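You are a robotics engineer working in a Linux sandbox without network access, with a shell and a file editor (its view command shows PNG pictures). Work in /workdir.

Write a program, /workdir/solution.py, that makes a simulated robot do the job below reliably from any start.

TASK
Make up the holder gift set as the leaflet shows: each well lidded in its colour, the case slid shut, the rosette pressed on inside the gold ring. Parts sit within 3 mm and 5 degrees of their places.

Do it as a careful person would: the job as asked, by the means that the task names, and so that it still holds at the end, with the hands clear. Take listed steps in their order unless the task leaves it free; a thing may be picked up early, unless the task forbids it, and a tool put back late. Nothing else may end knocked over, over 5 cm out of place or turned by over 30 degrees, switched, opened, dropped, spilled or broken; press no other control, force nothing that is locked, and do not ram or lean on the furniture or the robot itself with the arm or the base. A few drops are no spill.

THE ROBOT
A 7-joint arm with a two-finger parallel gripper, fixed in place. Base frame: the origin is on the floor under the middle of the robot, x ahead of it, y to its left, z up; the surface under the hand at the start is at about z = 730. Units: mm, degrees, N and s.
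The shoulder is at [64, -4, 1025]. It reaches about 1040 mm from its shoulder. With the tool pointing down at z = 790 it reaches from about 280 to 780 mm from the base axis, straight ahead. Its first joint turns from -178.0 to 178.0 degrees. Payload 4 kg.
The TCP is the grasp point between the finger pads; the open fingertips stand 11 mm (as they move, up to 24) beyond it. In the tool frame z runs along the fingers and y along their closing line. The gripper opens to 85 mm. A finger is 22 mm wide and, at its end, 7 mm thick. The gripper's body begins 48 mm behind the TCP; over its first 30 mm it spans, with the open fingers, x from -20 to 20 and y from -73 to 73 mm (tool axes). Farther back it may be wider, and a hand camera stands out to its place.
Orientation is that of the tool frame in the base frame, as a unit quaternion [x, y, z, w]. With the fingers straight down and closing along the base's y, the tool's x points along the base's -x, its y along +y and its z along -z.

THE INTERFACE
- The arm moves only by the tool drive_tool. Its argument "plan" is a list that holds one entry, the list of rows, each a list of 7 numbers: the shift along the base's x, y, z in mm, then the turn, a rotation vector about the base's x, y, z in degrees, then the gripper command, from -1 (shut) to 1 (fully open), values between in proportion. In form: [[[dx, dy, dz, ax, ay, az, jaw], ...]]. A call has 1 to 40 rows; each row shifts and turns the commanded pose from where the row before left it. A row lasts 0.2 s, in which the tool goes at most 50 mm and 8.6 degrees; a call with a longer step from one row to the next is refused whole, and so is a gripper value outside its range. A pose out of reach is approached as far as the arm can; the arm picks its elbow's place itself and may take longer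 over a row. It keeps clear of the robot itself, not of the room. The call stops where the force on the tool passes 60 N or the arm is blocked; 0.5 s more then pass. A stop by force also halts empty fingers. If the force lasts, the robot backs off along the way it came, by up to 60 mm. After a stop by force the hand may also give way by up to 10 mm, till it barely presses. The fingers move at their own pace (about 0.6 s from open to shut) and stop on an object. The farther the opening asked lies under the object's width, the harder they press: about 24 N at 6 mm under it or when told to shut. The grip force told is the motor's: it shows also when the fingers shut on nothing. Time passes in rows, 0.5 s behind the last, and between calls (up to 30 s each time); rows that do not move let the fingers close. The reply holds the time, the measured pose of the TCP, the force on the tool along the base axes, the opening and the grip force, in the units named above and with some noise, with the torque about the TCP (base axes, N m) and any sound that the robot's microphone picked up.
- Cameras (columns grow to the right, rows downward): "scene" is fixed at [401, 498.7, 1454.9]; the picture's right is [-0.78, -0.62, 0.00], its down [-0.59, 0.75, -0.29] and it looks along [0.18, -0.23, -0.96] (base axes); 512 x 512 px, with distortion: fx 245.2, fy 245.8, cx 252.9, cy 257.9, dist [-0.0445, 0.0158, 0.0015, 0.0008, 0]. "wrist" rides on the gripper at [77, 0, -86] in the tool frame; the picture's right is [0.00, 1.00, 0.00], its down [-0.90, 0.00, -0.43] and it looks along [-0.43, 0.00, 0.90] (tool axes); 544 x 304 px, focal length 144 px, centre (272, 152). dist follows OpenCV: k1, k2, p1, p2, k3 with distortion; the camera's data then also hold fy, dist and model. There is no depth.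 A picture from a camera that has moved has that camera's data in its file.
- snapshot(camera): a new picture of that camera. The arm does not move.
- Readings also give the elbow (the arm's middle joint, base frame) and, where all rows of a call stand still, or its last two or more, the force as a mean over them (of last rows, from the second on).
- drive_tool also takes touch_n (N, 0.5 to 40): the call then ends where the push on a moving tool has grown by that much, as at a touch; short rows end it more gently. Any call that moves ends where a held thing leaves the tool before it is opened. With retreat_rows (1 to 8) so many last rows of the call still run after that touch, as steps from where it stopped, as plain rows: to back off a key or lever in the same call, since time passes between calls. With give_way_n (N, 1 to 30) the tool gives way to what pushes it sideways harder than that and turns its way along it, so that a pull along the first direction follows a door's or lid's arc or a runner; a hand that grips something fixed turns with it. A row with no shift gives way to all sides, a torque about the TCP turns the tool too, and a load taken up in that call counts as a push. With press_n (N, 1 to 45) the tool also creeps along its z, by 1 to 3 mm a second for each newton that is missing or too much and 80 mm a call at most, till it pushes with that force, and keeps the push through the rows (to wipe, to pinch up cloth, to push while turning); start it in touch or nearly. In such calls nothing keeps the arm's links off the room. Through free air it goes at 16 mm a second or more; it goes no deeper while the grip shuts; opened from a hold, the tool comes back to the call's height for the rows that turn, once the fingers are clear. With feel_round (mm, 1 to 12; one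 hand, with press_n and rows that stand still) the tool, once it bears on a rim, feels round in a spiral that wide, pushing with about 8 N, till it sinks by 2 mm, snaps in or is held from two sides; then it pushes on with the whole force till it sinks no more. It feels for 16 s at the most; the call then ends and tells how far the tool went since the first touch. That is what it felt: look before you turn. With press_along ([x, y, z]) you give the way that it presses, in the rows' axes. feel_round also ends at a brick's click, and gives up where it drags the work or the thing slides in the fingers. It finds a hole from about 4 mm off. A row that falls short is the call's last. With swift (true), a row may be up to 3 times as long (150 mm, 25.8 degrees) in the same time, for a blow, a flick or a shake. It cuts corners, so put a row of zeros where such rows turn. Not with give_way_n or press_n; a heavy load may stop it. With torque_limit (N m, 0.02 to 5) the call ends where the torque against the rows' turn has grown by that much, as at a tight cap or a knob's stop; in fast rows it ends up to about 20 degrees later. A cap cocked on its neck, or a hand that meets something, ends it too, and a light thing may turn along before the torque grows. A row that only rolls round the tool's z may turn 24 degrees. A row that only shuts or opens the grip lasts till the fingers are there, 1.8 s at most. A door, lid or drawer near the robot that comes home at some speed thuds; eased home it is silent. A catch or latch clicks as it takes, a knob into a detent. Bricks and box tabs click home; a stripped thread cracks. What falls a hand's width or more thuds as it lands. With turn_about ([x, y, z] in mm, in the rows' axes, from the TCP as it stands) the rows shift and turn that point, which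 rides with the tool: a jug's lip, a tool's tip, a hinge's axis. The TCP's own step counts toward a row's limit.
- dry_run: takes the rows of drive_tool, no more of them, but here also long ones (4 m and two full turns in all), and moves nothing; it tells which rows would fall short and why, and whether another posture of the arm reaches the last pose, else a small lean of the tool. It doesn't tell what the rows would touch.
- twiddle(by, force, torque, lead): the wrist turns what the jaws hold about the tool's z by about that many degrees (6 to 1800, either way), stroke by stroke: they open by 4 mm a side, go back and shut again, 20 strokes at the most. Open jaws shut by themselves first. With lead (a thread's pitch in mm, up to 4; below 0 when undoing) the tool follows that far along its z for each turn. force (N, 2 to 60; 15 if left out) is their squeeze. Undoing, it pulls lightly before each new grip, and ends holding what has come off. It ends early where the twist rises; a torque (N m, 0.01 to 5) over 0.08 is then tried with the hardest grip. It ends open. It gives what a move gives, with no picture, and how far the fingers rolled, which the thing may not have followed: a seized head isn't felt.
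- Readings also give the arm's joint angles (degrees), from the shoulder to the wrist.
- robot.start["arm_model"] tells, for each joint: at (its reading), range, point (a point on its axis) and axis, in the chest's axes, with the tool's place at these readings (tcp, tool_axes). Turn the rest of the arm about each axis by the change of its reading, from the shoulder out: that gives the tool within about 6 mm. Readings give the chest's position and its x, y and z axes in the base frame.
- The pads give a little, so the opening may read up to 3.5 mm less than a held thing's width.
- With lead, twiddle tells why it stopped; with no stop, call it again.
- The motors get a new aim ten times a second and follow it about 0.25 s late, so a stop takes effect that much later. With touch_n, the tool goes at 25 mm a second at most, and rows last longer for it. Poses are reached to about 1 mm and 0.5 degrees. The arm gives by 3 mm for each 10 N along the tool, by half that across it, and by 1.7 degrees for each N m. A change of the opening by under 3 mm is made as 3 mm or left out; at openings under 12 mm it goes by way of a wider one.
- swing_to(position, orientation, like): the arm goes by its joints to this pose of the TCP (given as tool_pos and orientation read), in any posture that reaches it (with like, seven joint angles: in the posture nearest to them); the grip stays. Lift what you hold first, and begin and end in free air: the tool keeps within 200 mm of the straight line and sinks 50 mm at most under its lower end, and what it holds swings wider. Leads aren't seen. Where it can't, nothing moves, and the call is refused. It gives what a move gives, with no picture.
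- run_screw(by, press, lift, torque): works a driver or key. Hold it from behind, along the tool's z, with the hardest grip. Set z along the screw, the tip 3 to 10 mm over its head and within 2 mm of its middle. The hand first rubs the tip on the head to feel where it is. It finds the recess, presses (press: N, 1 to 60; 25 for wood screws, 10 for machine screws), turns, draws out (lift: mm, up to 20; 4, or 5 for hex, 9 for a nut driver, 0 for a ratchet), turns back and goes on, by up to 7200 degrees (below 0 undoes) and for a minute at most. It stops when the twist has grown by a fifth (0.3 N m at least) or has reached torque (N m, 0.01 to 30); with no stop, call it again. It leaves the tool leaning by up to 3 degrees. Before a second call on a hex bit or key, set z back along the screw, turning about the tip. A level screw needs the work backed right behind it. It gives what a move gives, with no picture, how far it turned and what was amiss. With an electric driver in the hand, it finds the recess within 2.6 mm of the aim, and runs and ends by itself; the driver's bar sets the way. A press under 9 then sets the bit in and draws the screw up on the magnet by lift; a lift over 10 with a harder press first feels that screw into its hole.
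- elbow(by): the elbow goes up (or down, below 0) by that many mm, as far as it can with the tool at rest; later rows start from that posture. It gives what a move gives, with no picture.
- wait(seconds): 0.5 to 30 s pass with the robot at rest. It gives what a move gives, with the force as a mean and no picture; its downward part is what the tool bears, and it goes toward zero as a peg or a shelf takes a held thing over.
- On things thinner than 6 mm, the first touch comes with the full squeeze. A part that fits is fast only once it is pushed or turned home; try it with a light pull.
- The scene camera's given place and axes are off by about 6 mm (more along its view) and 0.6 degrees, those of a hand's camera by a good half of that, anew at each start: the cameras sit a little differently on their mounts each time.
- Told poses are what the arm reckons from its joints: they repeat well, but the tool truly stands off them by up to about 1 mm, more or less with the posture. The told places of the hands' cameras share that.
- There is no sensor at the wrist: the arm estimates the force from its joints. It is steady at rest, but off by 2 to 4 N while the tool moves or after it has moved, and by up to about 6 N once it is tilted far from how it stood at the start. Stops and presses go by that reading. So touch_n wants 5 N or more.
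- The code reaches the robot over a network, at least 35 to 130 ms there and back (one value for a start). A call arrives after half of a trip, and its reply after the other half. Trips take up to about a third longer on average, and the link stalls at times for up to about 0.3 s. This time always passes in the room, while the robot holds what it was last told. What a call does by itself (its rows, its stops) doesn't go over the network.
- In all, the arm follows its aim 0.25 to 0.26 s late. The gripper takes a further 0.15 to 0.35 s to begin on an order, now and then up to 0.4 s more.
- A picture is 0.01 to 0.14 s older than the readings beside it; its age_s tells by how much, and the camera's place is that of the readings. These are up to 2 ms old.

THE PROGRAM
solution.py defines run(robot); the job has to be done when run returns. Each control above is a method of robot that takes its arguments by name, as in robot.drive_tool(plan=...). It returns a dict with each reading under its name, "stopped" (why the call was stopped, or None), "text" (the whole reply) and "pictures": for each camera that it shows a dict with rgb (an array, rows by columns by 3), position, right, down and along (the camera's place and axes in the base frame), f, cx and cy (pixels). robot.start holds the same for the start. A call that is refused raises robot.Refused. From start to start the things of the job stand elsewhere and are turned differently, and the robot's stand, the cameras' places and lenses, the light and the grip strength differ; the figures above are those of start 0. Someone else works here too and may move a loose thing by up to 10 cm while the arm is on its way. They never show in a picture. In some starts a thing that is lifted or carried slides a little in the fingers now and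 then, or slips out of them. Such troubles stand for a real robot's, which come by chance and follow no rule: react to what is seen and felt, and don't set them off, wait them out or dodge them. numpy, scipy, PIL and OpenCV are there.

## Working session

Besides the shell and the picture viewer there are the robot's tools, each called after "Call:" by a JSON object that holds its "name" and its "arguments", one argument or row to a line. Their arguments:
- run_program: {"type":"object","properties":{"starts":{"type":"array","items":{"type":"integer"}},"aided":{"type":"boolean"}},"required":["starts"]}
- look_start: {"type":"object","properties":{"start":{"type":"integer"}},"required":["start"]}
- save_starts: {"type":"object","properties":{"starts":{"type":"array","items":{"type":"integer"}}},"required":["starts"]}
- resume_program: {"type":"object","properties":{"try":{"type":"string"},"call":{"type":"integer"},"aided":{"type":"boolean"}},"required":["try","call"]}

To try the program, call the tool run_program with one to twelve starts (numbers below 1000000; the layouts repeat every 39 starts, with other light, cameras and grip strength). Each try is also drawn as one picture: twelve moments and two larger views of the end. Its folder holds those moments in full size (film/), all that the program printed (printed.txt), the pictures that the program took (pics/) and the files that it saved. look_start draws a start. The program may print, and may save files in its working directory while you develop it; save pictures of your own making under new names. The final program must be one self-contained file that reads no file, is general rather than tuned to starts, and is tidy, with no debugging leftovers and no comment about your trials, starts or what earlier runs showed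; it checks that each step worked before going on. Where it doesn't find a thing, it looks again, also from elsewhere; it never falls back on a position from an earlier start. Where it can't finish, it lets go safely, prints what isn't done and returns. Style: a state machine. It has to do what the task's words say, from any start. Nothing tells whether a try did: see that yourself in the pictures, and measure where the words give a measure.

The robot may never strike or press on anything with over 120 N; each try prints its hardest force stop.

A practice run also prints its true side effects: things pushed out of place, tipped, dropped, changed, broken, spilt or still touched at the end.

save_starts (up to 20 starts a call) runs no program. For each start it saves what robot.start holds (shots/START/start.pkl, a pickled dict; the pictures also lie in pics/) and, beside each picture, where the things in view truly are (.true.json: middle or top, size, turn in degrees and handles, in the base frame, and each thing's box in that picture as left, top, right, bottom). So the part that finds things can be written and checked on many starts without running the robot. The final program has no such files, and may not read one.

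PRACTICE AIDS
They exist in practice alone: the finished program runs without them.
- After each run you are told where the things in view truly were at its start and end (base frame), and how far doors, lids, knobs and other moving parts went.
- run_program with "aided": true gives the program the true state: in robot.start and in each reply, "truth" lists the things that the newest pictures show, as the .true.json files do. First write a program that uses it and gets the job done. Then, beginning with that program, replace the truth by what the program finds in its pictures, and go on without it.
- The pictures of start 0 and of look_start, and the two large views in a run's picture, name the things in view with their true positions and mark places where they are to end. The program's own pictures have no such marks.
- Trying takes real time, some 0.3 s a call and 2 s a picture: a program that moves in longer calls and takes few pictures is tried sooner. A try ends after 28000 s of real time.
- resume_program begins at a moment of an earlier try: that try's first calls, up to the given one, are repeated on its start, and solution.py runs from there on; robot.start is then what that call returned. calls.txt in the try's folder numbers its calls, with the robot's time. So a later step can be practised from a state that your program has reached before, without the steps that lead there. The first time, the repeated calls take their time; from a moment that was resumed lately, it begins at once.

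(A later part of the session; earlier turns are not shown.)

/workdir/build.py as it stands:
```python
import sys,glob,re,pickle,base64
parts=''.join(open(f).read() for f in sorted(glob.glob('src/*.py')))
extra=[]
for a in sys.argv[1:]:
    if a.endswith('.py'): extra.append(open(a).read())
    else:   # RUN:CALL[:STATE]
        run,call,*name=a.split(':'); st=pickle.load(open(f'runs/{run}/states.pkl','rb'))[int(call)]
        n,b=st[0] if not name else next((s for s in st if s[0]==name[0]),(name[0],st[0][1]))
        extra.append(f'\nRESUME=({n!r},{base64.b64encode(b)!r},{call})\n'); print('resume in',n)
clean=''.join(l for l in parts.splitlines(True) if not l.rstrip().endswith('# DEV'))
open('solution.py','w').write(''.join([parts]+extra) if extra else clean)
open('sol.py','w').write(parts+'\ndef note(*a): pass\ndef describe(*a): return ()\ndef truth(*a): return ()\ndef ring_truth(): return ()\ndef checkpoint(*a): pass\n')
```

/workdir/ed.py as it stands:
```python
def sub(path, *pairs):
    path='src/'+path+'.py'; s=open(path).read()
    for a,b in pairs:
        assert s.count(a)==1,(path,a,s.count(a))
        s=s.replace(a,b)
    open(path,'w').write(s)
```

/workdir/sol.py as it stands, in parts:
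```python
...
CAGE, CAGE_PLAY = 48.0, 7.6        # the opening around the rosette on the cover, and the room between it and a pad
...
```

```bash
cd /workdir; grep -E '  ring |STOP' runs/090_*/notes.txt | sed 's/ERR.*tilt 0//; s/  */ /g' | cut -c1-110;  grep -E 'swept' runs/090_*/notes.txt | sed 's/.*TRUE//; s/  */ /g' | tr '\n' ' '
```

```text
[284] ring [ 0. -1. 0.] False TRUE [-0.3 -0.7]
[296] ring [-0.5 2. 0. ] False TRUE [-1.1 1.4]
[308] ring [0.5 3.5 0. ] False TRUE [0.4 2.8]
[320] ring [ 0. -2. 0.] False TRUE [-0.3 -2.1]
[329] ring [-0.5 -2. 0. ] True TRUE [-0.3 -2.1]
[341] ring [1.5 3.5 0. ] False TRUE [1.1 3.5]
[353] ring [-1. -2. 0.] False TRUE [-1.8 -2.1]
[365] ring [0.5 0. 0. ] False TRUE [ 0.4 -0. ]
[377] ring [-1. -2.5 0. ] False TRUE [-1.1 -2.8]
[386] ring [-1. -2.5 0. ] True TRUE [-1.1 -2.8]
[398] ring [1.5 2. 0. ] False TRUE [1.1 2.1]
[410] ring [-1. 0. 0.] False TRUE [-1.8 -0.7]
[422] ring [-0.5 1.5 0. ] False TRUE [-0.3 2.1]
[434] ring [ 1.5 -4. 0. ] False TRUE [ 1.1 -3.5]
[443] ring [ 1. -4. 0.] True TRUE [ 1.1 -3.5]
[455] ring [-1. 2. 0.] False TRUE [-1.8 2.1]
[467] ring [ 1. -2. 0.] False TRUE [ 0.4 -2.8]
 [ 3.2 -12.7]  [-0.3 -0.7]  [-0.3 13.4]  [-1.1 1.4]  [ -0.3 -13.4]  [0.4 2.8]  [ -1.1 -12.7]  [-0.3 -2.1]  [ 0.4 12.7]  [1.1 3.5]  [ 0.4 -11.3]  [-1.8 -2.1]  [-1.8 9.2]  [ 0.4 -0. ]  [ -0.3 -12. ]  [-1.1 -2.8]  [-0.3 10.6]  [1.1 2.1]  [ 0.4 -8.5]  [-1.8 -0.7]  [-1.8 -4.9]  [-0.3 2.1]  [ 0.4 -4.2]  [ 0.4 -4.2]  [ 0.4 11.3]  [-1.8 2.1]  [ -0.3 -12. ]  [ 0.4 -2.8] 
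```

```bash
cd /workdir; python3 - <<'EOF'
from ed import sub
sub('g_plan',('''for spot in (start, end + way * CAGE_PLAY + Z * 3, end + Z * 3)]''','''for spot in (start, end + way * CAGE_PLAY, end)]'''),('48.0, 7.6 ','48.0, 6.6 '),
('def plan_shove(start, end, solids, run_up=16):','def plan_shove(start, end, solids, run_up=16):'))
EOF
python3 build.py dev.py
```

```text
(no output)
```

Call:
{"name": "run_program", "arguments": {
  "starts": [4032,4033,4034,4035,4036,4037,4038,4039,4040,4041,4042,4043],
  "aided": true
}}

```text
start 4032: the program ran to its end; ended at 507 s after 284 calls; force stops 0; side effects: none; picture: runs/091_start4032/film.png
truly, at the start (base frame, mm): waxed holder block middle [337.0, 355.0, 746.0], turned -126.0 degrees; waxed holder block middle [181.0, 401.0, 746.0], turned 21.0 degrees; waxed holder block middle [378.0, 237.0, 746.0], turned 40.0 degrees; knobbed lid middle [471.0, 469.0, 743.0], turned -74.0 degrees; knobbed lid middle [664.0, 101.0, 743.0], turned -86.0 degrees; knobbed lid middle [525.0, 108.0, 743.0], turned 30.0 degrees; knobbed lid middle [511.0, 216.0, 743.0], turned -42.0 degrees; knobbed lid middle [443.0, 143.0, 743.0], turned -167.0 degrees; knobbed lid middle [571.0, 54.0, 743.0], turned -2.0 degrees; sliding fretwork lid middle [726.0, -93.0, 753.0], turned -50.0 degrees; stick-on rosette middle [385.0, 510.0, 740.0], turned -108.0 degrees; presentation case middle [596.0, 285.0, 766.0], turned -45.0 degrees
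truly, at the end (base frame, mm): waxed holder block middle [546.0, 335.0, 752.0], turned -135.0 degrees; waxed holder block middle [644.0, 237.0, 752.0], turned 45.0 degrees; knobbed lid middle [563.0, 349.0, 775.0], turned -90.0 degrees; knobbed lid middle [531.0, 319.0, 775.0], turned -53.0 degrees; knobbed lid middle [660.0, 252.0, 775.0], turned 42.0 degrees; knobbed lid middle [629.0, 222.0, 775.0], turned 27.0 degrees; sliding fretwork lid middle [599.0, 283.0, 802.0], turned -45.0 degrees; stick-on rosette middle [596.0, 286.0, 806.0], turned 83.0 degrees; presentation case middle [595.0, 286.0, 766.0], turned -45.0 degrees; leaflet middle [790.0, 460.0, 863.0], turned -41.0 degrees

start 4033: the program ran to its end; ended at 520 s after 291 calls; force stops 0; side effects: none; picture: runs/091_start4033/film.png
truly, at the start (base frame, mm): waxed holder block middle [382.0, 454.0, 746.0], turned 148.0 degrees; waxed holder block middle [210.0, 390.0, 746.0], turned 178.0 degrees; waxed holder block middle [492.0, 619.0, 746.0], turned -78.0 degrees; knobbed lid middle [307.0, 262.0, 743.0], turned -9.0 degrees; knobbed lid middle [417.0, 152.0, 743.0], turned 151.0 degrees; knobbed lid middle [748.0, 182.0, 743.0], turned -74.0 degrees; knobbed lid middle [325.0, 564.0, 743.0], turned 2.0 degrees; knobbed lid middle [430.0, 239.0, 743.0], turned 55.0 degrees; knobbed lid middle [513.0, 181.0, 743.0], turned -72.0 degrees; sliding fretwork lid middle [648.0, -3.0, 752.0], turned -45.0 degrees; stick-on rosette middle [354.0, 341.0, 740.0], turned 130.0 degrees; wooden collar middle [136.0, 519.0, 754.0], turned -49.0 degrees; narrow ribbon reel middle [95.0, 560.0, 763.0], turned 130.0 degrees; narrow ribbon reel middle [54.0, 601.0, 763.0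], turned 130.0 degrees; narrow ribbon reel middle [13.0, 642.0, 763.0], turned 130.0 degrees; stop peg middle [-57.0, 676.0, 758.0], turned -45.0 degrees
truly, at the end (base frame, mm): waxed holder block middle [512.0, 370.0, 752.0], turned -135.0 degrees; waxed holder block middle [611.0, 271.0, 752.0], turned -135.0 degrees; knobbed lid middle [596.0, 256.0, 775.0], turned -24.0 degrees; knobbed lid middle [497.0, 355.0, 775.0], turned 166.0 degrees; knobbed lid middle [627.0, 287.0, 774.0], turned 56.0 degrees; knobbed lid middle [526.0, 386.0, 775.0], turned -41.0 degrees; sliding fretwork lid middle [563.0, 318.0, 802.0], turned -45.0 degrees; stick-on rosette middle [561.0, 322.0, 806.0], turned -49.0 degrees; presentation case middle [560.0, 321.0, 766.0], turned -45.0 degrees; leaflet middle [840.0, 403.0, 863.0], turned -53.0 degrees

start 4034: the program ran to its end; ended at 541 s after 301 calls; force stops 0; side effects: none; picture: runs/091_start4034/film.png
truly, at the start (base frame, mm): waxed holder block middle [379.0, 486.0, 746.0], turned -122.0 degrees; waxed holder block middle [398.0, 243.0, 746.0], turned 29.0 degrees; waxed holder block middle [260.0, 328.0, 746.0], turned 171.0 degrees; knobbed lid middle [810.0, 14.0, 743.0], turned -45.0 degrees; knobbed lid middle [744.0, 61.0, 743.0], turned -65.0 degrees; knobbed lid middle [567.0, 21.0, 743.0], turned 124.0 degrees; knobbed lid middle [479.0, 162.0, 743.0], turned -66.0 degrees; knobbed lid middle [525.0, 101.0, 743.0], turned -32.0 degrees; knobbed lid middle [628.0, 62.0, 743.0], turned -40.0 degrees; sliding fretwork lid middle [718.0, -73.0, 752.0], turned -45.0 degrees; stick-on rosette middle [408.0, 381.0, 740.0], turned -133.0 degrees
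truly, at the end (base frame, mm): waxed holder block middle [581.0, 299.0, 752.0], turned -135.0 degrees; waxed holder block middle [680.0, 200.0, 752.0], turned -135.0 degrees; knobbed lid middle [666.0, 185.0, 775.0], turned -31.0 degrees; knobbed lid middle [566.0, 284.0, 775.0], turned -50.0 degrees; knobbed lid middle [695.0, 214.0, 775.0], turned -32.0 degrees; knobbed lid middle [597.0, 315.0, 775.0], turned -8.0 degrees; sliding fretwork lid middle [634.0, 248.0, 802.0], turned -45.0 degrees; stick-on rosette middle [633.0, 250.0, 806.0], turned 43.0 degrees; presentation case middle [631.0, 250.0, 766.0], turned -45.0 degrees; leaflet middle [874.0, 393.0, 863.0], turned -51.0 degrees

start 4035: the program ran to its end; ended at 753 s after 408 calls; force stops 0; side effects: none; picture: runs/091_start4035/film.png
truly, at the start (base frame, mm): waxed holder block middle [590.0, 610.0, 746.0], turned -29.0 degrees; waxed holder block middle [425.0, 537.0, 746.0], turned 76.0 degrees; waxed holder block middle [392.0, 255.0, 746.0], turned -35.0 degrees; knobbed lid middle [489.0, 168.0, 743.0], turned -40.0 degrees; knobbed lid middle [351.0, 346.0, 743.0], turned -73.0 degrees; knobbed lid middle [561.0, 63.0, 743.0], turned -36.0 degrees; knobbed lid middle [500.0, 459.0, 743.0], turned -70.0 degrees; knobbed lid middle [589.0, 208.0, 743.0], turned -25.0 degrees; knobbed lid middle [618.0, 118.0, 743.0], turned 106.0 degrees; sliding fretwork lid middle [757.0, 55.0, 747.0], turned 64.0 degrees; stick-on rosette middle [342.0, 581.0, 740.0], turned -25.0 degrees; presentation case middle [631.0, 320.0, 766.0], turned -45.0 degrees; leaflet middle [822.0, 407.0, 863.0], turned -49.0 degrees
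truly, at the end (base frame, mm): waxed holder block middle [583.0, 371.0, 752.0], turned 45.0 degrees; waxed holder block middle [681.0, 272.0, 752.0], turned 45.0 degrees; knobbed lid middle [667.0, 256.0, 775.0], turned -25.0 degrees; knobbed lid middle [568.0, 356.0, 775.0], turned -88.0 degrees; knobbed lid middle [697.0, 287.0, 775.0], turned -5.0 degrees; knobbed lid middle [599.0, 387.0, 775.0], turned 121.0 degrees; sliding fretwork lid middle [635.0, 319.0, 802.0], turned -45.0 degrees; stick-on rosette middle [631.0, 324.0, 806.0], turned -44.0 degrees; presentation case middle [631.0, 321.0, 766.0], turned -45.0 degrees; leaflet middle [822.0, 407.0, 863.0], turned -49.0 degrees

start 4036: the program ran to its end; ended at 752 s after 415 calls; force stops 0; side effects: none; picture: runs/091_start4036/film.png
truly, at the start (base frame, mm): waxed holder block middle [342.0, 345.0, 746.0], turned -36.0 degrees; waxed holder block middle [313.0, 505.0, 746.0], turned -45.0 degrees; waxed holder block middle [422.0, 258.0, 746.0], turned 166.0 degrees; knobbed lid middle [518.0, 176.0, 743.0], turned -115.0 degrees; knobbed lid middle [434.0, 131.0, 743.0], turned 26.0 degrees; knobbed lid middle [552.0, 92.0, 743.0], turned -94.0 degrees; knobbed lid middle [712.0, 120.0, 743.0], turned 111.0 degrees; knobbed lid middle [433.0, 456.0, 743.0], turned -37.0 degrees; knobbed lid middle [839.0, 36.0, 743.0], turned -132.0 degrees; sliding fretwork lid middle [683.0, -38.0, 752.0], turned -45.0 degrees; stick-on rosette middle [557.0, 545.0, 740.0], turned 22.0 degrees; presentation case middle [596.0, 285.0, 766.0], turned -45.0 degrees; leaflet middle [795.0, 387.0, 863.0], turned -47.0 degrees
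truly, at the end (base frame, mm): waxed holder block middle [645.0, 237.0, 752.0], turned 45.0 degrees; waxed holder block middle [547.0, 335.0, 752.0], turned -135.0 degrees; knobbed lid middle [563.0, 351.0, 775.0], turned -100.0 degrees; knobbed lid middle [662.0, 252.0, 775.0], turned -79.0 degrees; knobbed lid middle [532.0, 321.0, 775.0], turned 126.0 degrees; knobbed lid middle [631.0, 222.0, 775.0], turned -116.0 degrees; sliding fretwork lid middle [598.0, 282.0, 802.0], turned -45.0 degrees; stick-on rosette middle [596.0, 285.0, 806.0], turned -138.0 degrees; presentation case middle [595.0, 285.0, 766.0], turned -45.0 degrees; leaflet middle [795.0, 387.0, 863.0], turned -47.0 degrees

start 4037: the program ran to its end; ended at 496 s after 291 calls; force stops 0; side effects: none; picture: runs/091_start4037/film.png
truly, at the start (base frame, mm): waxed holder block middle [367.0, 494.0, 746.0], turned 69.0 degrees; waxed holder block middle [280.0, 342.0, 746.0], turned 27.0 degrees; waxed holder block middle [222.0, 515.0, 746.0], turned 26.0 degrees; knobbed lid middle [290.0, 239.0, 743.0], turned 17.0 degrees; knobbed lid middle [138.0, 312.0, 743.0], turned -48.0 degrees; knobbed lid middle [435.0, 93.0, 743.0], turned -25.0 degrees; knobbed lid middle [407.0, 215.0, 743.0], turned 107.0 degrees; knobbed lid middle [671.0, 215.0, 743.0], turned -60.0 degrees; knobbed lid middle [470.0, 159.0, 743.0], turned 143.0 degrees; sliding fretwork lid middle [593.0, 18.0, 743.0], turned 45.0 degrees; stick-on rosette middle [331.0, 576.0, 740.0], turned -62.0 degrees; presentation case middle [490.0, 320.0, 766.0], turned -45.0 degrees
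truly, at the end (base frame, mm): waxed holder block middle [441.0, 370.0, 752.0], turned 45.0 degrees; waxed holder block middle [539.0, 270.0, 752.0], turned 45.0 degrees; knobbed lid middle [458.0, 385.0, 775.0], turned 16.0 degrees; knobbed lid middle [425.0, 354.0, 775.0], turned 122.0 degrees; knobbed lid middle [554.0, 285.0, 775.0], turned -47.0 degrees; knobbed lid middle [524.0, 255.0, 775.0], turned 156.0 degrees; sliding fretwork lid middle [493.0, 318.0, 802.0], turned -45.0 degrees; stick-on rosette middle [489.0, 323.0, 806.0], turned 130.0 degrees; presentation case middle [489.0, 321.0, 766.0], turned -45.0 degrees; leaflet middle [692.0, 504.0, 863.0], turned -44.0 degrees

start 4038: the program ran to its end; ended at 576 s after 305 calls; force stops 0; side effects: none; picture: runs/091_start4038/film.png
truly, at the start (base frame, mm): waxed holder block middle [202.0, 366.0, 746.0], turned 115.0 degrees; waxed holder block middle [280.0, 281.0, 746.0], turned 72.0 degrees; waxed holder block middle [399.0, 204.0, 746.0], turned 51.0 degrees; knobbed lid middle [389.0, 83.0, 743.0], turned 112.0 degrees; knobbed lid middle [667.0, 99.0, 743.0], turned 12.0 degrees; knobbed lid middle [500.0, 0.0, 743.0], turned -53.0 degrees; knobbed lid middle [422.0, 387.0, 743.0], turned -120.0 degrees; knobbed lid middle [498.0, 128.0, 743.0], turned 116.0 degrees; knobbed lid middle [549.0, 77.0, 743.0], turned -39.0 degrees; sliding fretwork lid middle [700.0, -155.0, 751.0], turned -35.0 degrees; stick-on rosette middle [348.0, 419.0, 740.0], turned 14.0 degrees; presentation case middle [561.0, 250.0, 766.0], turned -45.0 degrees
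truly, at the end (base frame, mm): waxed holder block middle [611.0, 201.0, 752.0], turned 45.0 degrees; waxed holder block middle [511.0, 299.0, 752.0], turned 45.0 degrees; knobbed lid middle [527.0, 313.0, 775.0], turned 127.0 degrees; knobbed lid middle [497.0, 284.0, 775.0], turned 26.0 degrees; knobbed lid middle [626.0, 216.0, 775.0], turned 116.0 degrees; knobbed lid middle [596.0, 185.0, 775.0], turned -24.0 degrees; sliding fretwork lid middle [563.0, 247.0, 802.0], turned -45.0 degrees; stick-on rosette middle [560.0, 250.0, 806.0], turned -176.0 degrees; presentation case middle [560.0, 250.0, 766.0], turned -45.0 degrees; leaflet middle [727.0, 436.0, 863.0], turned -53.0 degrees

start 4039: the program ran to its end; ended at 484 s after 277 calls; force stops 0; side effects: none; picture: runs/091_start4039/film.png
truly, at the start (base frame, mm): waxed holder block middle [254.0, 423.0, 746.0], turned 34.0 degrees; waxed holder block middle [388.0, 518.0, 746.0], turned 99.0 degrees; waxed holder block middle [321.0, 345.0, 746.0], turned 50.0 degrees; knobbed lid middle [368.0, 228.0, 743.0], turned 130.0 degrees; knobbed lid middle [500.0, 216.0, 743.0], turned 111.0 degrees; knobbed lid middle [522.0, 128.0, 743.0], turned -79.0 degrees; knobbed lid middle [478.0, 295.0, 743.0], turned 147.0 degrees; knobbed lid middle [715.0, 202.0, 743.0], turned -2.0 degrees; knobbed lid middle [442.0, 173.0, 743.0], turned -28.0 degrees; sliding fretwork lid middle [756.0, -10.0, 748.0], turned 150.0 degrees; stick-on rosette middle [201.0, 521.0, 740.0], turned 164.0 degrees; wooden collar middle [136.0, 590.0, 754.0], turned -49.0 degrees; narrow ribbon reel middle [95.0, 631.0, 763.0], turned 130.0 degrees; narrow ribbon reel middle [54.0, 672.0, 763.0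], turned 130.0 degrees
truly, at the end (base frame, mm): waxed holder block middle [511.0, 441.0, 752.0], turned 45.0 degrees; waxed holder block middle [611.0, 342.0, 752.0], turned 45.0 degrees; knobbed lid middle [596.0, 327.0, 775.0], turned 131.0 degrees; knobbed lid middle [627.0, 358.0, 775.0], turned -64.0 degrees; knobbed lid middle [496.0, 426.0, 775.0], turned 162.0 degrees; knobbed lid middle [527.0, 457.0, 775.0], turned -13.0 degrees; sliding fretwork lid middle [563.0, 389.0, 802.0], turned -45.0 degrees; stick-on rosette middle [560.0, 393.0, 806.0], turned -2.0 degrees; presentation case middle [560.0, 392.0, 766.0], turned -45.0 degrees; leaflet middle [847.0, 437.0, 863.0], turned -53.0 degrees

start 4040: the program ran to its end; ended at 557 s after 307 calls; force stops 0; side effects: none; picture: runs/091_start4040/film.png
truly, at the start (base frame, mm): waxed holder block middle [448.0, 540.0, 746.0], turned -129.0 degrees; waxed holder block middle [338.0, 424.0, 746.0], turned 81.0 degrees; waxed holder block middle [399.0, 345.0, 746.0], turned 42.0 degrees; knobbed lid middle [337.0, 283.0, 743.0], turned -45.0 degrees; knobbed lid middle [528.0, 132.0, 743.0], turned -41.0 degrees; knobbed lid middle [583.0, 191.0, 743.0], turned -111.0 degrees; knobbed lid middle [278.0, 488.0, 743.0], turned -124.0 degrees; knobbed lid middle [478.0, 258.0, 743.0], turned 167.0 degrees; knobbed lid middle [744.0, 224.0, 743.0], turned -127.0 degrees; sliding fretwork lid middle [666.0, 4.0, 752.0], turned -45.0 degrees; stick-on rosette middle [396.0, 618.0, 740.0], turned 33.0 degrees; presentation case middle [561.0, 391.0, 766.0], turned -45.0 degrees
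truly, at the end (base frame, mm): waxed holder block middle [610.0, 342.0, 752.0], turned -135.0 degrees; waxed holder block middle [511.0, 441.0, 752.0], turned 45.0 degrees; knobbed lid middle [527.0, 456.0, 775.0], turned -37.0 degrees; knobbed lid middle [496.0, 425.0, 775.0], turned -11.0 degrees; knobbed lid middle [626.0, 358.0, 774.0], turned 168.0 degrees; knobbed lid middle [595.0, 328.0, 775.0], turned -112.0 degrees; sliding fretwork lid middle [564.0, 389.0, 802.0], turned -45.0 degrees; stick-on rosette middle [560.0, 392.0, 806.0], turned -134.0 degrees; presentation case middle [560.0, 392.0, 766.0], turned -45.0 degrees; leaflet middle [815.0, 457.0, 863.0], turned -32.0 degrees

start 4041: the program ran to its end; ended at 503 s after 299 calls; force stops 0; side effects: none; picture: runs/091_start4041/film.png
truly, at the start (base frame, mm): waxed holder block middle [388.0, 553.0, 746.0], turned -155.0 degrees; waxed holder block middle [298.0, 447.0, 746.0], turned 58.0 degrees; waxed holder block middle [351.0, 384.0, 746.0], turned 33.0 degrees; knobbed lid middle [377.0, 302.0, 743.0], turned 179.0 degrees; knobbed lid middle [459.0, 249.0, 743.0], turned -30.0 degrees; knobbed lid middle [501.0, 187.0, 743.0], turned -48.0 degrees; knobbed lid middle [466.0, 398.0, 743.0], turned 24.0 degrees; knobbed lid middle [516.0, 339.0, 743.0], turned -11.0 degrees; knobbed lid middle [670.0, 331.0, 743.0], turned -155.0 degrees; sliding fretwork lid middle [711.0, 151.0, 749.0], turned -118.0 degrees; stick-on rosette middle [373.0, 705.0, 740.0], turned -169.0 degrees; presentation case middle [561.0, 462.0, 766.0], turned -45.0 degrees
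truly, at the end (base frame, mm): waxed holder block middle [608.0, 413.0, 752.0], turned -135.0 degrees; waxed holder block middle [511.0, 511.0, 752.0], turned 45.0 degrees; waxed holder block middle [559.0, 462.0, 752.0], turned 45.0 degrees; knobbed lid middle [527.0, 528.0, 775.0], turned -172.0 degrees; knobbed lid middle [496.0, 497.0, 775.0], turned -13.0 degrees; knobbed lid middle [624.0, 428.0, 774.0], turned 11.0 degrees; knobbed lid middle [593.0, 397.0, 775.0], turned -115.0 degrees; sliding fretwork lid middle [563.0, 459.0, 802.0], turned -45.0 degrees; stick-on rosette middle [559.0, 462.0, 806.0], turned -180.0 degrees; presentation case middle [560.0, 462.0, 766.0], turned -45.0 degrees; leaflet middle [681.0, 659.0, 863.0], turned -45.0 degrees

start 4042: the program ran to its end; ended at 558 s after 304 calls; force stops 0; side effects: none; picture: runs/091_start4042/film.png
truly, at the start (base frame, mm): waxed holder block middle [296.0, 473.0, 746.0], turned -151.0 degrees; waxed holder block middle [347.0, 384.0, 746.0], turned 30.0 degrees; waxed holder block middle [374.0, 300.0, 746.0], turned 49.0 degrees; knobbed lid middle [406.0, 181.0, 743.0], turned -149.0 degrees; knobbed lid middle [538.0, 21.0, 743.0], turned -150.0 degrees; knobbed lid middle [631.0, -75.0, 743.0], turned 128.0 degrees; knobbed lid middle [461.0, 270.0, 743.0], turned -60.0 degrees; knobbed lid middle [504.0, 200.0, 743.0], turned -23.0 degrees; knobbed lid middle [473.0, 90.0, 743.0], turned 178.0 degrees; sliding fretwork lid middle [750.0, 18.0, 747.0], turned 109.0 degrees; stick-on rosette middle [281.0, 240.0, 740.0], turned 37.0 degrees; presentation case middle [561.0, 320.0, 766.0], turned -45.0 degrees
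truly, at the end (base frame, mm): waxed holder block middle [610.0, 271.0, 752.0], turned -135.0 degrees; waxed holder block middle [510.0, 370.0, 752.0], turned 45.0 degrees; knobbed lid middle [526.0, 384.0, 775.0], turned -134.0 degrees; knobbed lid middle [495.0, 354.0, 775.0], turned -45.0 degrees; knobbed lid middle [625.0, 285.0, 775.0], turned -23.0 degrees; knobbed lid middle [596.0, 255.0, 775.0], turned -166.0 degrees; sliding fretwork lid middle [564.0, 319.0, 802.0], turned -45.0 degrees; stick-on rosette middle [560.0, 322.0, 806.0], turned 7.0 degrees; presentation case middle [560.0, 321.0, 766.0], turned -45.0 degrees; leaflet middle [685.0, 560.0, 863.0], turned -35.0 degrees

start 4043: the program ran to its end; ended at 571 s after 318 calls; force stops 0; side effects: set rosette broken; picture: runs/091_start4043/film.png
truly, at the start (base frame, mm): waxed holder block middle [460.0, 591.0, 746.0], turned 90.0 degrees; waxed holder block middle [298.0, 287.0, 746.0], turned 48.0 degrees; waxed holder block middle [397.0, 235.0, 746.0], turned 116.0 degrees; knobbed lid middle [355.0, 171.0, 743.0], turned 42.0 degrees; knobbed lid middle [553.0, 126.0, 743.0], turned -37.0 degrees; knobbed lid middle [481.0, 102.0, 743.0], turned -73.0 degrees; knobbed lid middle [258.0, 408.0, 743.0], turned 24.0 degrees; knobbed lid middle [716.0, 180.0, 743.0], turned 64.0 degrees; knobbed lid middle [524.0, 216.0, 743.0], turned -45.0 degrees; sliding fretwork lid middle [648.0, -3.0, 752.0], turned -45.0 degrees; stick-on rosette middle [406.0, 425.0, 740.0], turned -26.0 degrees; wooden collar middle [136.0, 519.0, 754.0], turned -49.0 degrees; narrow ribbon reel middle [95.0, 560.0, 763.0], turned 130.0 degrees; narrow ribbon reel middle [54.0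, 601.0, 763.0], turned 130.0 degrees; narrow ribbon reel middle [13.0, 642.0, 763.0], turned 130.0 degrees; stop peg middle [-57.0, 676.0, 758.0], turned -45.0 degrees
truly, at the end (base frame, mm): waxed holder block middle [609.0, 271.0, 752.0], turned 45.0 degrees; waxed holder block middle [510.0, 369.0, 752.0], turned 45.0 degrees; knobbed lid middle [525.0, 383.0, 774.0], turned 56.0 degrees; knobbed lid middle [495.0, 354.0, 775.0], turned 9.0 degrees; knobbed lid middle [624.0, 286.0, 774.0], turned 79.0 degrees; knobbed lid middle [594.0, 255.0, 775.0], turned -60.0 degrees; sliding fretwork lid middle [562.0, 317.0, 802.0], turned -45.0 degrees; stick-on rosette middle [559.0, 321.0, 805.0], turned 131.0 degrees; presentation case middle [559.0, 320.0, 766.0], turned -45.0 degrees; leaflet middle [766.0, 423.0, 863.0], turned -40.0 degrees
```

```bash
cd /workdir && python3 sm.py 091 | cut -c1-260 | head -80
```

```text
# 091_start4032 {'hunt': 1, 'review': 1, 'herd': 3, 'release': 1} 
    [274] ring [0.5 0.5 0. ] False ERR [0.3 0.5 1.1] yaw 7.0 tilt 0 TRUE [-0.3 0.7]
    [283] ring [0. 0.5 0. ] True ERR [-0.8 0.2 1. ] yaw 6.8 tilt 0 TRUE [ 0.4 -0. ]
    END rosette-ring [0.4 0. ] cover-case [0.3 0.7]
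# 091_start4033 {'grasp': 11, 'hunt': 1, 'review': 1, 'herd': 3, 'release': 1} 
    [58] grip 0.00 18.20 [-0.1 -0.3 2.3]
    [281] ring [0.5 1.5 0. ] False ERR [-0.2 -0.1 0.9] yaw 3.9 tilt 0 TRUE [1.1 2.1]
    [290] ring [0.5 1.5 0. ] True ERR [0.8 0.5 1. ] yaw 3.9 tilt 0 TRUE [0.4 1.4]
    END rosette-ring [0.4 1.4] cover-case [-0.4  0. ]
# 091_start4034 {'review': 1, 'herd': 7, 'release': 1} 
    [249] pushed [-3.4 -0. 0.7] [-5.2 -1. -0.4]
    [291] ring [1.5 0.5 0. ] False ERR [-0.5 0.2 1.2] yaw 2.3 tilt 0 TRUE [ 1.8 -0. ]
    [300] ring [1.5 1. 0. ] True ERR [-1. 0.1 1.6] yaw 2.3 tilt 0 TRUE [2.5 0.7]
    END rosette-ring [2.5 0.7] cover-case [-1.1  0.7]
# 091_start4035 {'grasp': 15, 'carry': 14, 'recover': 3, 'examine': 3, 'seat': 8, 'rest': 2, 'hunt': 1, 'review': 1, 'herd': 6, 'release': 1} 
    [22] grip 0.00 22.80 [-0.6 -0.5 -0.3]
    [33] STOP stopped in row 11: the held thing left the tool
    [33] LOST at [-137.7 6. 92.2]
    [37] lies ERR [116.7 2.4 92.5] yaw 42.5 tilt 0
    [82] grip 49.10 28.80 [-0.5 -1.3 2.2]
    [99] held block 0.91 2 [ 0.7 -0.1 4.2] [-0.3 1.1 0.3] 44.90 ERR [0.4 1.6 0.8] yaw -0.4 tilt 1
    [122] STOP stopped in row 18: the held thing left the tool
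    [122] LOST at [70.3 -0.8 25.8]
    [126] lies ERR [-0.1 0.7 20.1] yaw -0.1 tilt 0
    [176] STOP stopped in row 5: the held thing left the tool
    [176] LOST at [ 49.4 -110.7 93.6]
    [180] lies ERR [ 10.7 -19.4 93.4] yaw 0.0 tilt 0
    [225] held green lid 0.00 2 [-0. 0. -0.] [-0. 0. -0.] 14.40 ERR [0.4 1.9 0. ] yaw 0.0 tilt 0
    [342] pushed [0.8 3.7 0.9] [1.5 5. 0.2]
    [349] pushed [-0.8 3.7 0.9] [ 0.1 5.7 -0.2]
    [398] ring [-1. 0. 0.] False ERR [ 1.3 -0.1 1. ] yaw -1.2 tilt 0 TRUE [-1.8 0.7]
    [407] ring [-1.5 0. 0. ] True ERR [ 0.1 -0.3 1.2] yaw -1.2 tilt 0 TRUE [-1.8 0.7]
    END rosette-ring [-1.8  0.7] cover-case [-0.4  1.4]
# 091_start4036 {'grasp': 12, 'carry': 11, 'seat': 10, 'inspect': 10, 'hunt': 3, 'examine': 2, 'rescue': 1, 'lay': 1, 'recover': 1, 'review': 1, 'herd': 4, 'release': 1} 
    [72] FELT [-3.2 -3.1 0.2] [ 0.6 -1.1 0.9]
    [83] grip 0.00 19.80 [1. 0.2 0.8]
    [95] held block 0.91 2 [ 0.6 -0.2 5.5] [0.3 1.9 0.4] 44.80 ERR [-0.9 1.6 1.3] yaw 0.1 tilt 2
    [121] held red lid 0.84 2 [-2.6 -0. 0. ] [ 0. -0. -0.] 14.30 ERR [ 0.1 0.8 -0.7] yaw 0.0 tilt 0
    [213] result 0.94 [ 1.4 3.1 -1. ] [ 0.9 -0.8 -0. ] ERR [-1.4 0.5 -0.8] yaw -0.0 tilt 0
    [229] STOP stopped in row 20: the held thing left the tool
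    [229] LOST at [-330.1 -181.6 33.3]
    [233] lies ERR [-58.7 -9.4 33.1] yaw 0.0 tilt 0
    [252] result 0.94 [ 0.6 3. -1.4] [ 0.6 -1.1 -0. ] ERR [-1.6 1.3 -1.2] yaw 0.0 tilt 0
    [309] result 0.96 [ 0.5 3. -1.6] [ 0.7 -0.6 0. ] ERR [-1.6 1.2 -1.4] yaw -0.0 tilt 0
    [405] ring [1. 1. 0.] False ERR [-0.8 2.3 0.7] yaw 2.9 tilt 0 TRUE [ 1.1 -0.7]
    [414] ring [1. 1. 0.] True ERR [-0.9 1.7 0.4] yaw 2.8 tilt 0 TRUE [1.1 0.7]
    END rosette-ring [1.1 0.7] cover-case [-0.4  0. ]
# 091_start4037 {'review': 1, 'herd': 4, 'release': 1} 
    [207] entered False [2. 0.2 0. ]
    [213] entered False [ 1.4 -0.6 -1.3]
    [281] ring [-1. 0. 0.] False ERR [ 1.4 -0.7 0.1] yaw 4.0 tilt 0 TRUE [-1.8 0.7]
    [290] ring [-1. 0.5 0. ] True ERR [1.4 0.1 0.2] yaw 4.0 tilt 0 TRUE [-1.8 0.7]
    END rosette-ring [-1.8  0.7] cover-case [0.3 0.7]
# 091_start4038 {'survey': 3, 'review': 1, 'haul': 1, 'herd': 3, 'release': 1} 
    [62] held block 0.92 2 [0.2 0. 2.6] [-0.2 0.5 0.1] 44.80 ERR [0.2 0.2 1. ] yaw -0.2 tilt 1
    [222] entered False [ 1.1 -0.6 -2.6]
    [246] pushed [0.1 3.4 0.2] [ 3.6 5.5 -0.4]
    [295] ring [0.5 0.5 0. ] False ERR [ 0.2 -0. 0.7] yaw -4.3 tilt 0 TRUE [ 0.4 -0. ]
    [304] ring [0.5 0.5 0. ] True ERR [1.1 0.8 0.9] yaw -4.2 tilt 0 TRUE [ 0.4 -0. ]
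    END rosette-ring [0.4 0. ] cover-case [-0.4  0. ]
# 091_start4039 {'review': 1, 'herd': 3, 'release': 1} 
    [267] ring [-0.5 0. 0. ] False ERR [ 1.5 -0.4 1.2] yaw 2.1 tilt 0 TRUE [-1.8 0.7]
    [276] ring [-0.5 -0.5 0. ] True ERR [ 0.7 -1.4 1.3] yaw 2.0 tilt 0 TRUE [-0.3 0.7]
    END rosette-ring [-0.3  0.7] cover-case [-0.4  0. ]
# 091_start4040 {'examine': 1, 'review': 1, 'hunt': 1, 'herd': 3, 'release': 1} 
    [297] ring [-0.5 0. 0. ] False ERR [-0.4 0.3 1.1] yaw -0.8 tilt 0 TRUE [-0.3 -0.7]
    [306] ring [-0.5 0. 0. ] True ERR [-0.2 0.7 1.3] yaw -0.9 tilt 0 TRUE [-0.3 -0.7]
    END rosette-ring [-0.3 -0.7] cover-case [0.3 0.7]
# 091_start4041 {'grasp': 11, 'review': 1, 'hunt': 1, 'herd': 3, 'release': 1} 
    [76] grip 0.00 20.60 [ 0.8 -0.4 1.8]
    [174] result 0.94 [ 1.3 0.9 -1.6] [ 3.5 -2.5 0. ] ERR [ 0.4 0.8 -0.5] yaw -0.0 tilt 2
    [289] ring [ 0. -0.5 0. ] False ERR [-0.3 0.8 1.1] yaw -0.1 tilt 0 TRUE [-0.3 -0.7]
    [298] ring [0. 0. 0.] True ERR [-0.3 1.7 0.8] yaw -0.1 tilt 0 TRUE [-0.3 -0.7]
    END rosette-ring [-0.3 -0.7] cover-case [-0.4  0. ]
# 091_start4042 {'grasp': 11, 'carry': 11, 'review': 1, 'rest': 1, 'hunt': 1, 'herd': 3, 'release': 1} 
    [249] seen rosette 0.90433764 [ 14. -220.5 0. ] ERR [-0.7 -3.3 0.5] yaw -17.3 tilt 0
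    [294] ring [-0.5 0. 0. ] False ERR [0.3 0.9 1.1] yaw -7.0 tilt 0 TRUE [-1.8 -0.7]
    [303] ring [-0.5 0. 0. ] True ERR [-0.4 0.7 0.9] yaw -6.9 tilt 0 TRUE [-0.3 -0.7]
    END rosette-ring [-0.3 -0.7] cover-case [-0.4  1.4]
# 091_start4043 {'grasp': 11, 'review': 1, 'shut': 2, 'check_top': 5, 'herd': 3, 'release': 1, 'nudge': 1, 'reach_lip': 1} 
```

```bash
cd /workdir && ls runs/091_start4043 && grep -n "== " runs/091_start4043/notes.txt | tail -40
```

```text
calls.txt
film
film.png
log.pkl
notes.txt
pics
printed.txt
solution.py
states.pkl
137:[163] == grasp
140:[166] == carry
142:[169] == seat
147:[176] == inspect
150:[180] == choose
151:[180] == approach
154:[182] == grasp
157:[185] == carry
159:[188] == seat
164:[195] == inspect
167:[199] == choose
168:[199] == review
170:[203] == survey
172:[209] == choose
173:[209] == approach
176:[211] == grasp
179:[214] == carry
181:[217] == insert
190:[226] == slide
193:[231] == shut
195:[235] == check_top
198:[237] == choose
199:[237] == herd
204:[244] == choose
205:[244] == herd
211:[251] == choose
212:[251] == herd
216:[253] == pinch
222:[269] == stick
225:[281] == release
228:[285] == check_top
233:[287] == nudge
236:[297] == check_top
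241:[299] == press
245:[307] == check_top
248:[309] == reach_lip
249:[311] == shut
251:[315] == check_top
256:[317] == choose
257:[317] == finish
```

```bash
cd /workdir && sed -n 190,262p runs/091_start4043/notes.txt | cut -c1-260; cat runs/091_start4043/printed.txt | tail -20
```

```text
[226] == slide
[227]   held cover 0.95 2 [ 0.  -0.   0.1] [-0.1  0.1  0. ] 12.00 ERR [-0.1  0.1  0. ] yaw -0.2 tilt 0
[227]   lip [328.3  -1.4  67.5] [-0.1 -1.8 -0.3]
[231] == shut
[233]   home [-8.3  0.8 68.7] [ 5.4 -6.2  0.9]
[235] == check_top
[237]   case 0.55 [-1.  -0.4 -0. ] [ 0.  0. -0.]
[237]   result 0.83 [-0.6  0.1  0.3] [0.  0.1 0. ] ERR [ 0.  -0.1 -0.1] yaw 0.0 tilt 0
[237] == choose
[237] == herd
[239]   seen rosette 0.75766146 [-183.2  -33.     0. ] ERR [0.5 2.5 0.5] yaw 6.0 tilt 0
[239]   inset 239.98
[239]   push [-134.2 -206.3    0. ] tip 40.00
[242]   pushed [ 1.2 -0.3  0. ] [ 2.1 -0.9  0.8]
[244] == choose
[244] == herd
[246]   seen rosette 0.7841919 [-304.5 -223.5    0. ] ERR [ 0.2 -2.1  0.5] yaw 4.7 tilt 0
[246]   edge 1.00 [ 0.  -1.4  0. ] [0.  0.  0.1]
[246]   inset 50.89
[246]   push [  0.1 -56.4   0. ] tip 0.00
[249]   pushed [-0.3 -0.6  0.2] [ 0.4 -0.3  0.8]
[251] == choose
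[251] == herd
[253]   seen rosette 0.8579855 [-303.3 -264.4    0. ] ERR [ 0.7 -1.2  0.5] yaw 14.7 tilt 0
[253]   edge 1.00 [ 0.  -0.1  0. ] [ 0.   0.  -0.1]
[253]   inset 10.05
[253] == pinch
[258]   squeeze 42.00 42.40 0.10
[260]   squeeze 41.60 41.20 0.10
[262]   squeeze 41.20 41.20 0.10
[264]   squeeze 40.80 41.20 0.00
[266]   squeeze 40.40 40.80 1.50
[269] == stick
[276]   over 0.92 [ 0.3 -0.   0.3] [-0.  -0.1 -0. ] ERR [-0.6 -0.5  0.9] yaw -2.0 tilt 11
[281]   touch [0.9 0.1 0.8] [-1.1  0.   2.5]
[281] == release
[285]   density 0.67
[285]   clings? [-0.5  0.5  0. ] TRUE [2.5 2.1]
[285] == check_top
[287]   case 0.58 [-0.9 -0.1  0.2] [0.  0.  0.1]
[287]   result 0.80 [-0.6  0.1  0.3] [ 0.1  0.1 -0.1] ERR [0.1 0.3 0.1] yaw 0.0 tilt 0
[287]   density 0.76
[287]   ring [2.5 2.  0. ] False ERR [0.1 0.1 1.1] yaw -2.0 tilt 0 TRUE [2.5 2.1]
[287] == nudge
[290]   swept True [-0.5 -1.1  0.3] [ 0.1 -0.9  1.4] TRUE [  2.5 -12. ]
[295]   swept True [-0.4 -0.2 -0.5] [ 0.8 -1.   1.3] TRUE [-0.3  0.7]
[297] == check_top
[299]   case 0.55 [-1.   0.5  0.2] [0.  0.  0.1]
[299]   result 0.79 [-0.6  0.7  0.5] [ 0.1  0.1 -0.1] ERR [0.1 0.1 0.3] yaw 0.0 tilt 0
[299]   density 0.76
[299]   ring [0.5 0.  0. ] False ERR [ 0.9 -0.7  1.3] yaw 0.0 tilt 0 TRUE [-0.3  0.7]
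[299] == press
[302]   pressed [ 0.9 -0.3 -1.5] [-1.4 -3.6 18.4]
[307]   density 0.68
[307]   clings? [ 2.  -1.5  0. ] TRUE [ 0.4 -0. ]
[307] == check_top
[309]   case 0.67 [ 1.  -1.2  0. ] [ 0.  0. -0.]
[309]   result 0.80 [1.5 0.2 0.4] [-0.  0.  0.] ERR [ 0.6 -0.   0. ] yaw 0.0 tilt 0
[309] == reach_lip
[311] == shut
[313]   home [-8.5 -1.1 68.2] [ 4.6 -5.4  1.9]
[315] == check_top
[317]   case 0.65 [-0.9 -1.3  0.1] [0.  0.  0.1]
[317]   result 0.80 [-0.7  0.   0.3] [ 0.1  0.  -0.1] ERR [ 0.1  0.4 -0.1] yaw 0.0 tilt 0
[317]   density 0.79
[317]   ring [ 0.  -0.5  0. ] True ERR [ 0.4 -0.8  1.9] yaw 4.0 tilt 2 TRUE [-0.3  0.7]
[317] == choose
[317] == finish
```

```bash
cd /workdir && grep -n "def " src/h_job.py | sed -n 1,200p; sed -n 250,320p runs/091_start4043/calls.txt | cut -c1-200
```

```text
22:    def __init__(self, name, kind, place, base=None):
27:    def attempt(self):
33:def leaflet_steps():
53:    def __init__(self, robot):
66:    def run(self):
83:    def look(self, margin=4):
87:    def check_grip(self):
93:    def go(self, *goals, **options):
105:    def rise(self, height):
108:    def travel(self, goal, height=TRAVEL):
110:        def lifted(pose):
113:        def drawn_in(pose, limit):
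122:    def ferry(self, goal):
129:    def look_from(self, x, y, height, pitch=0.0):
135:    def look_at(self, point, height, pitch=0.0):
145:    def ease(self, hand):
148:    def lower(self, depth, force=7):
152:    def let_go(self):
159:    def wanted(self):
162:    def placed(self, but=None):
165:    def solids(self, but=None):
168:    def place_of(self, step):
177:    def goals(self):
188:    def plan(self, thing):
191:        def onward(hold):
196:    def case_shift(self, views, blockers):
203:    def held(self, view):
231:    def find_case(self):
245:    def calibrate(self):
259:    def survey(self):
268:    def choose(self):
286:    def hunt(self):
299:    def recover(self):
315:    def sight_target(self, view):
330:    def approach(self):
345:    def haul(self):
358:    def take(self, clear):
378:    def grasp(self):
384:    def carry(self):
401:    def rest(self):
423:    def seat(self):
447:    def verify(self, step):
465:    def inspect(self):
468:    def review(self):
482:    def find_stray(self, spot):
494:    def examine(self):
501:    def rescue(self):
519:    def uncock(self):
530:    def lay(self):
552:    def draw_cover(self):
561:    def insert(self):
583:    def slide(self):
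600:    def shut(self):
611:    def reach_lip(self):
623:    def check_top(self):
645:    def herd(self):
672:    def shove(self, start, end):
688:    def bite(self):
699:    def clings(self):
708:    def pinch(self):
724:    def stick(self):
742:    def release(self):
757:    def judge_rosette(self, view):
775:    def nudge(self):
797:    def press(self):
815:    def finish(self):
823:def run(robot):
250 442.1 s drive_tool
251 443.9 s drive_tool
252 445.3 s drive_tool
253 445.4 s snapshot
254 449.5 s drive_tool
255 450.6 s drive_tool
256 453.2 s drive_tool
257 455.0 s drive_tool
258 456.4 s drive_tool
259 457.8 s drive_tool
260 459.2 s drive_tool
261 460.6 s drive_tool
262 462.0 s drive_tool
263 463.4 s drive_tool
264 464.8 s drive_tool
265 466.2 s drive_tool
266 467.6 s drive_tool
267 468.8 s wait
268 469.9 s wait
269 471.0 s wait
270 472.0 s drive_tool
271 473.8 s drive_tool
272 481.2 s drive_tool
273 482.3 s wait
274 483.4 s wait
275 484.6 s wait
276 484.7 s snapshot
277 486.3 s drive_tool
278 487.4 s wait
279 488.5 s wait
280 489.6 s wait
281 491.2 s drive_tool
282 492.8 s drive_tool
283 494.4 s drive_tool
284 496.3 s drive_tool
285 496.4 s snapshot
286 500.4 s drive_tool
287 500.6 s snapshot
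288 504.5 s drive_tool
289 506.7 s drive_tool
290 508.3 s drive_tool
291 509.3 s drive_tool
292 511.1 s drive_tool
293 512.3 s drive_tool
294 514.5 s drive_tool
295 516.2 s drive_tool
296 517.0 s drive_tool
297 518.8 s drive_tool
298 522.6 s drive_tool
299 522.7 s snapshot
300 524.8 s drive_tool
301 526.4 s drive_tool
302 531.0 s drive_tool
303 532.6 s drive_tool
304 549.1 s swing_to
305 551.7 s drive_tool
306 553.7 s drive_tool
307 553.8 s snapshot
308 556.0 s drive_tool
309 556.1 s snapshot
310 558.4 s drive_tool
311 560.7 s drive_tool
312 561.5 s drive_tool
313 564.1 s drive_tool
314 565.0 s drive_tool
315 566.8 s drive_tool
316 569.0 s drive_tool
317 569.1 s snapshot
318 571.4 s drive_tool
```

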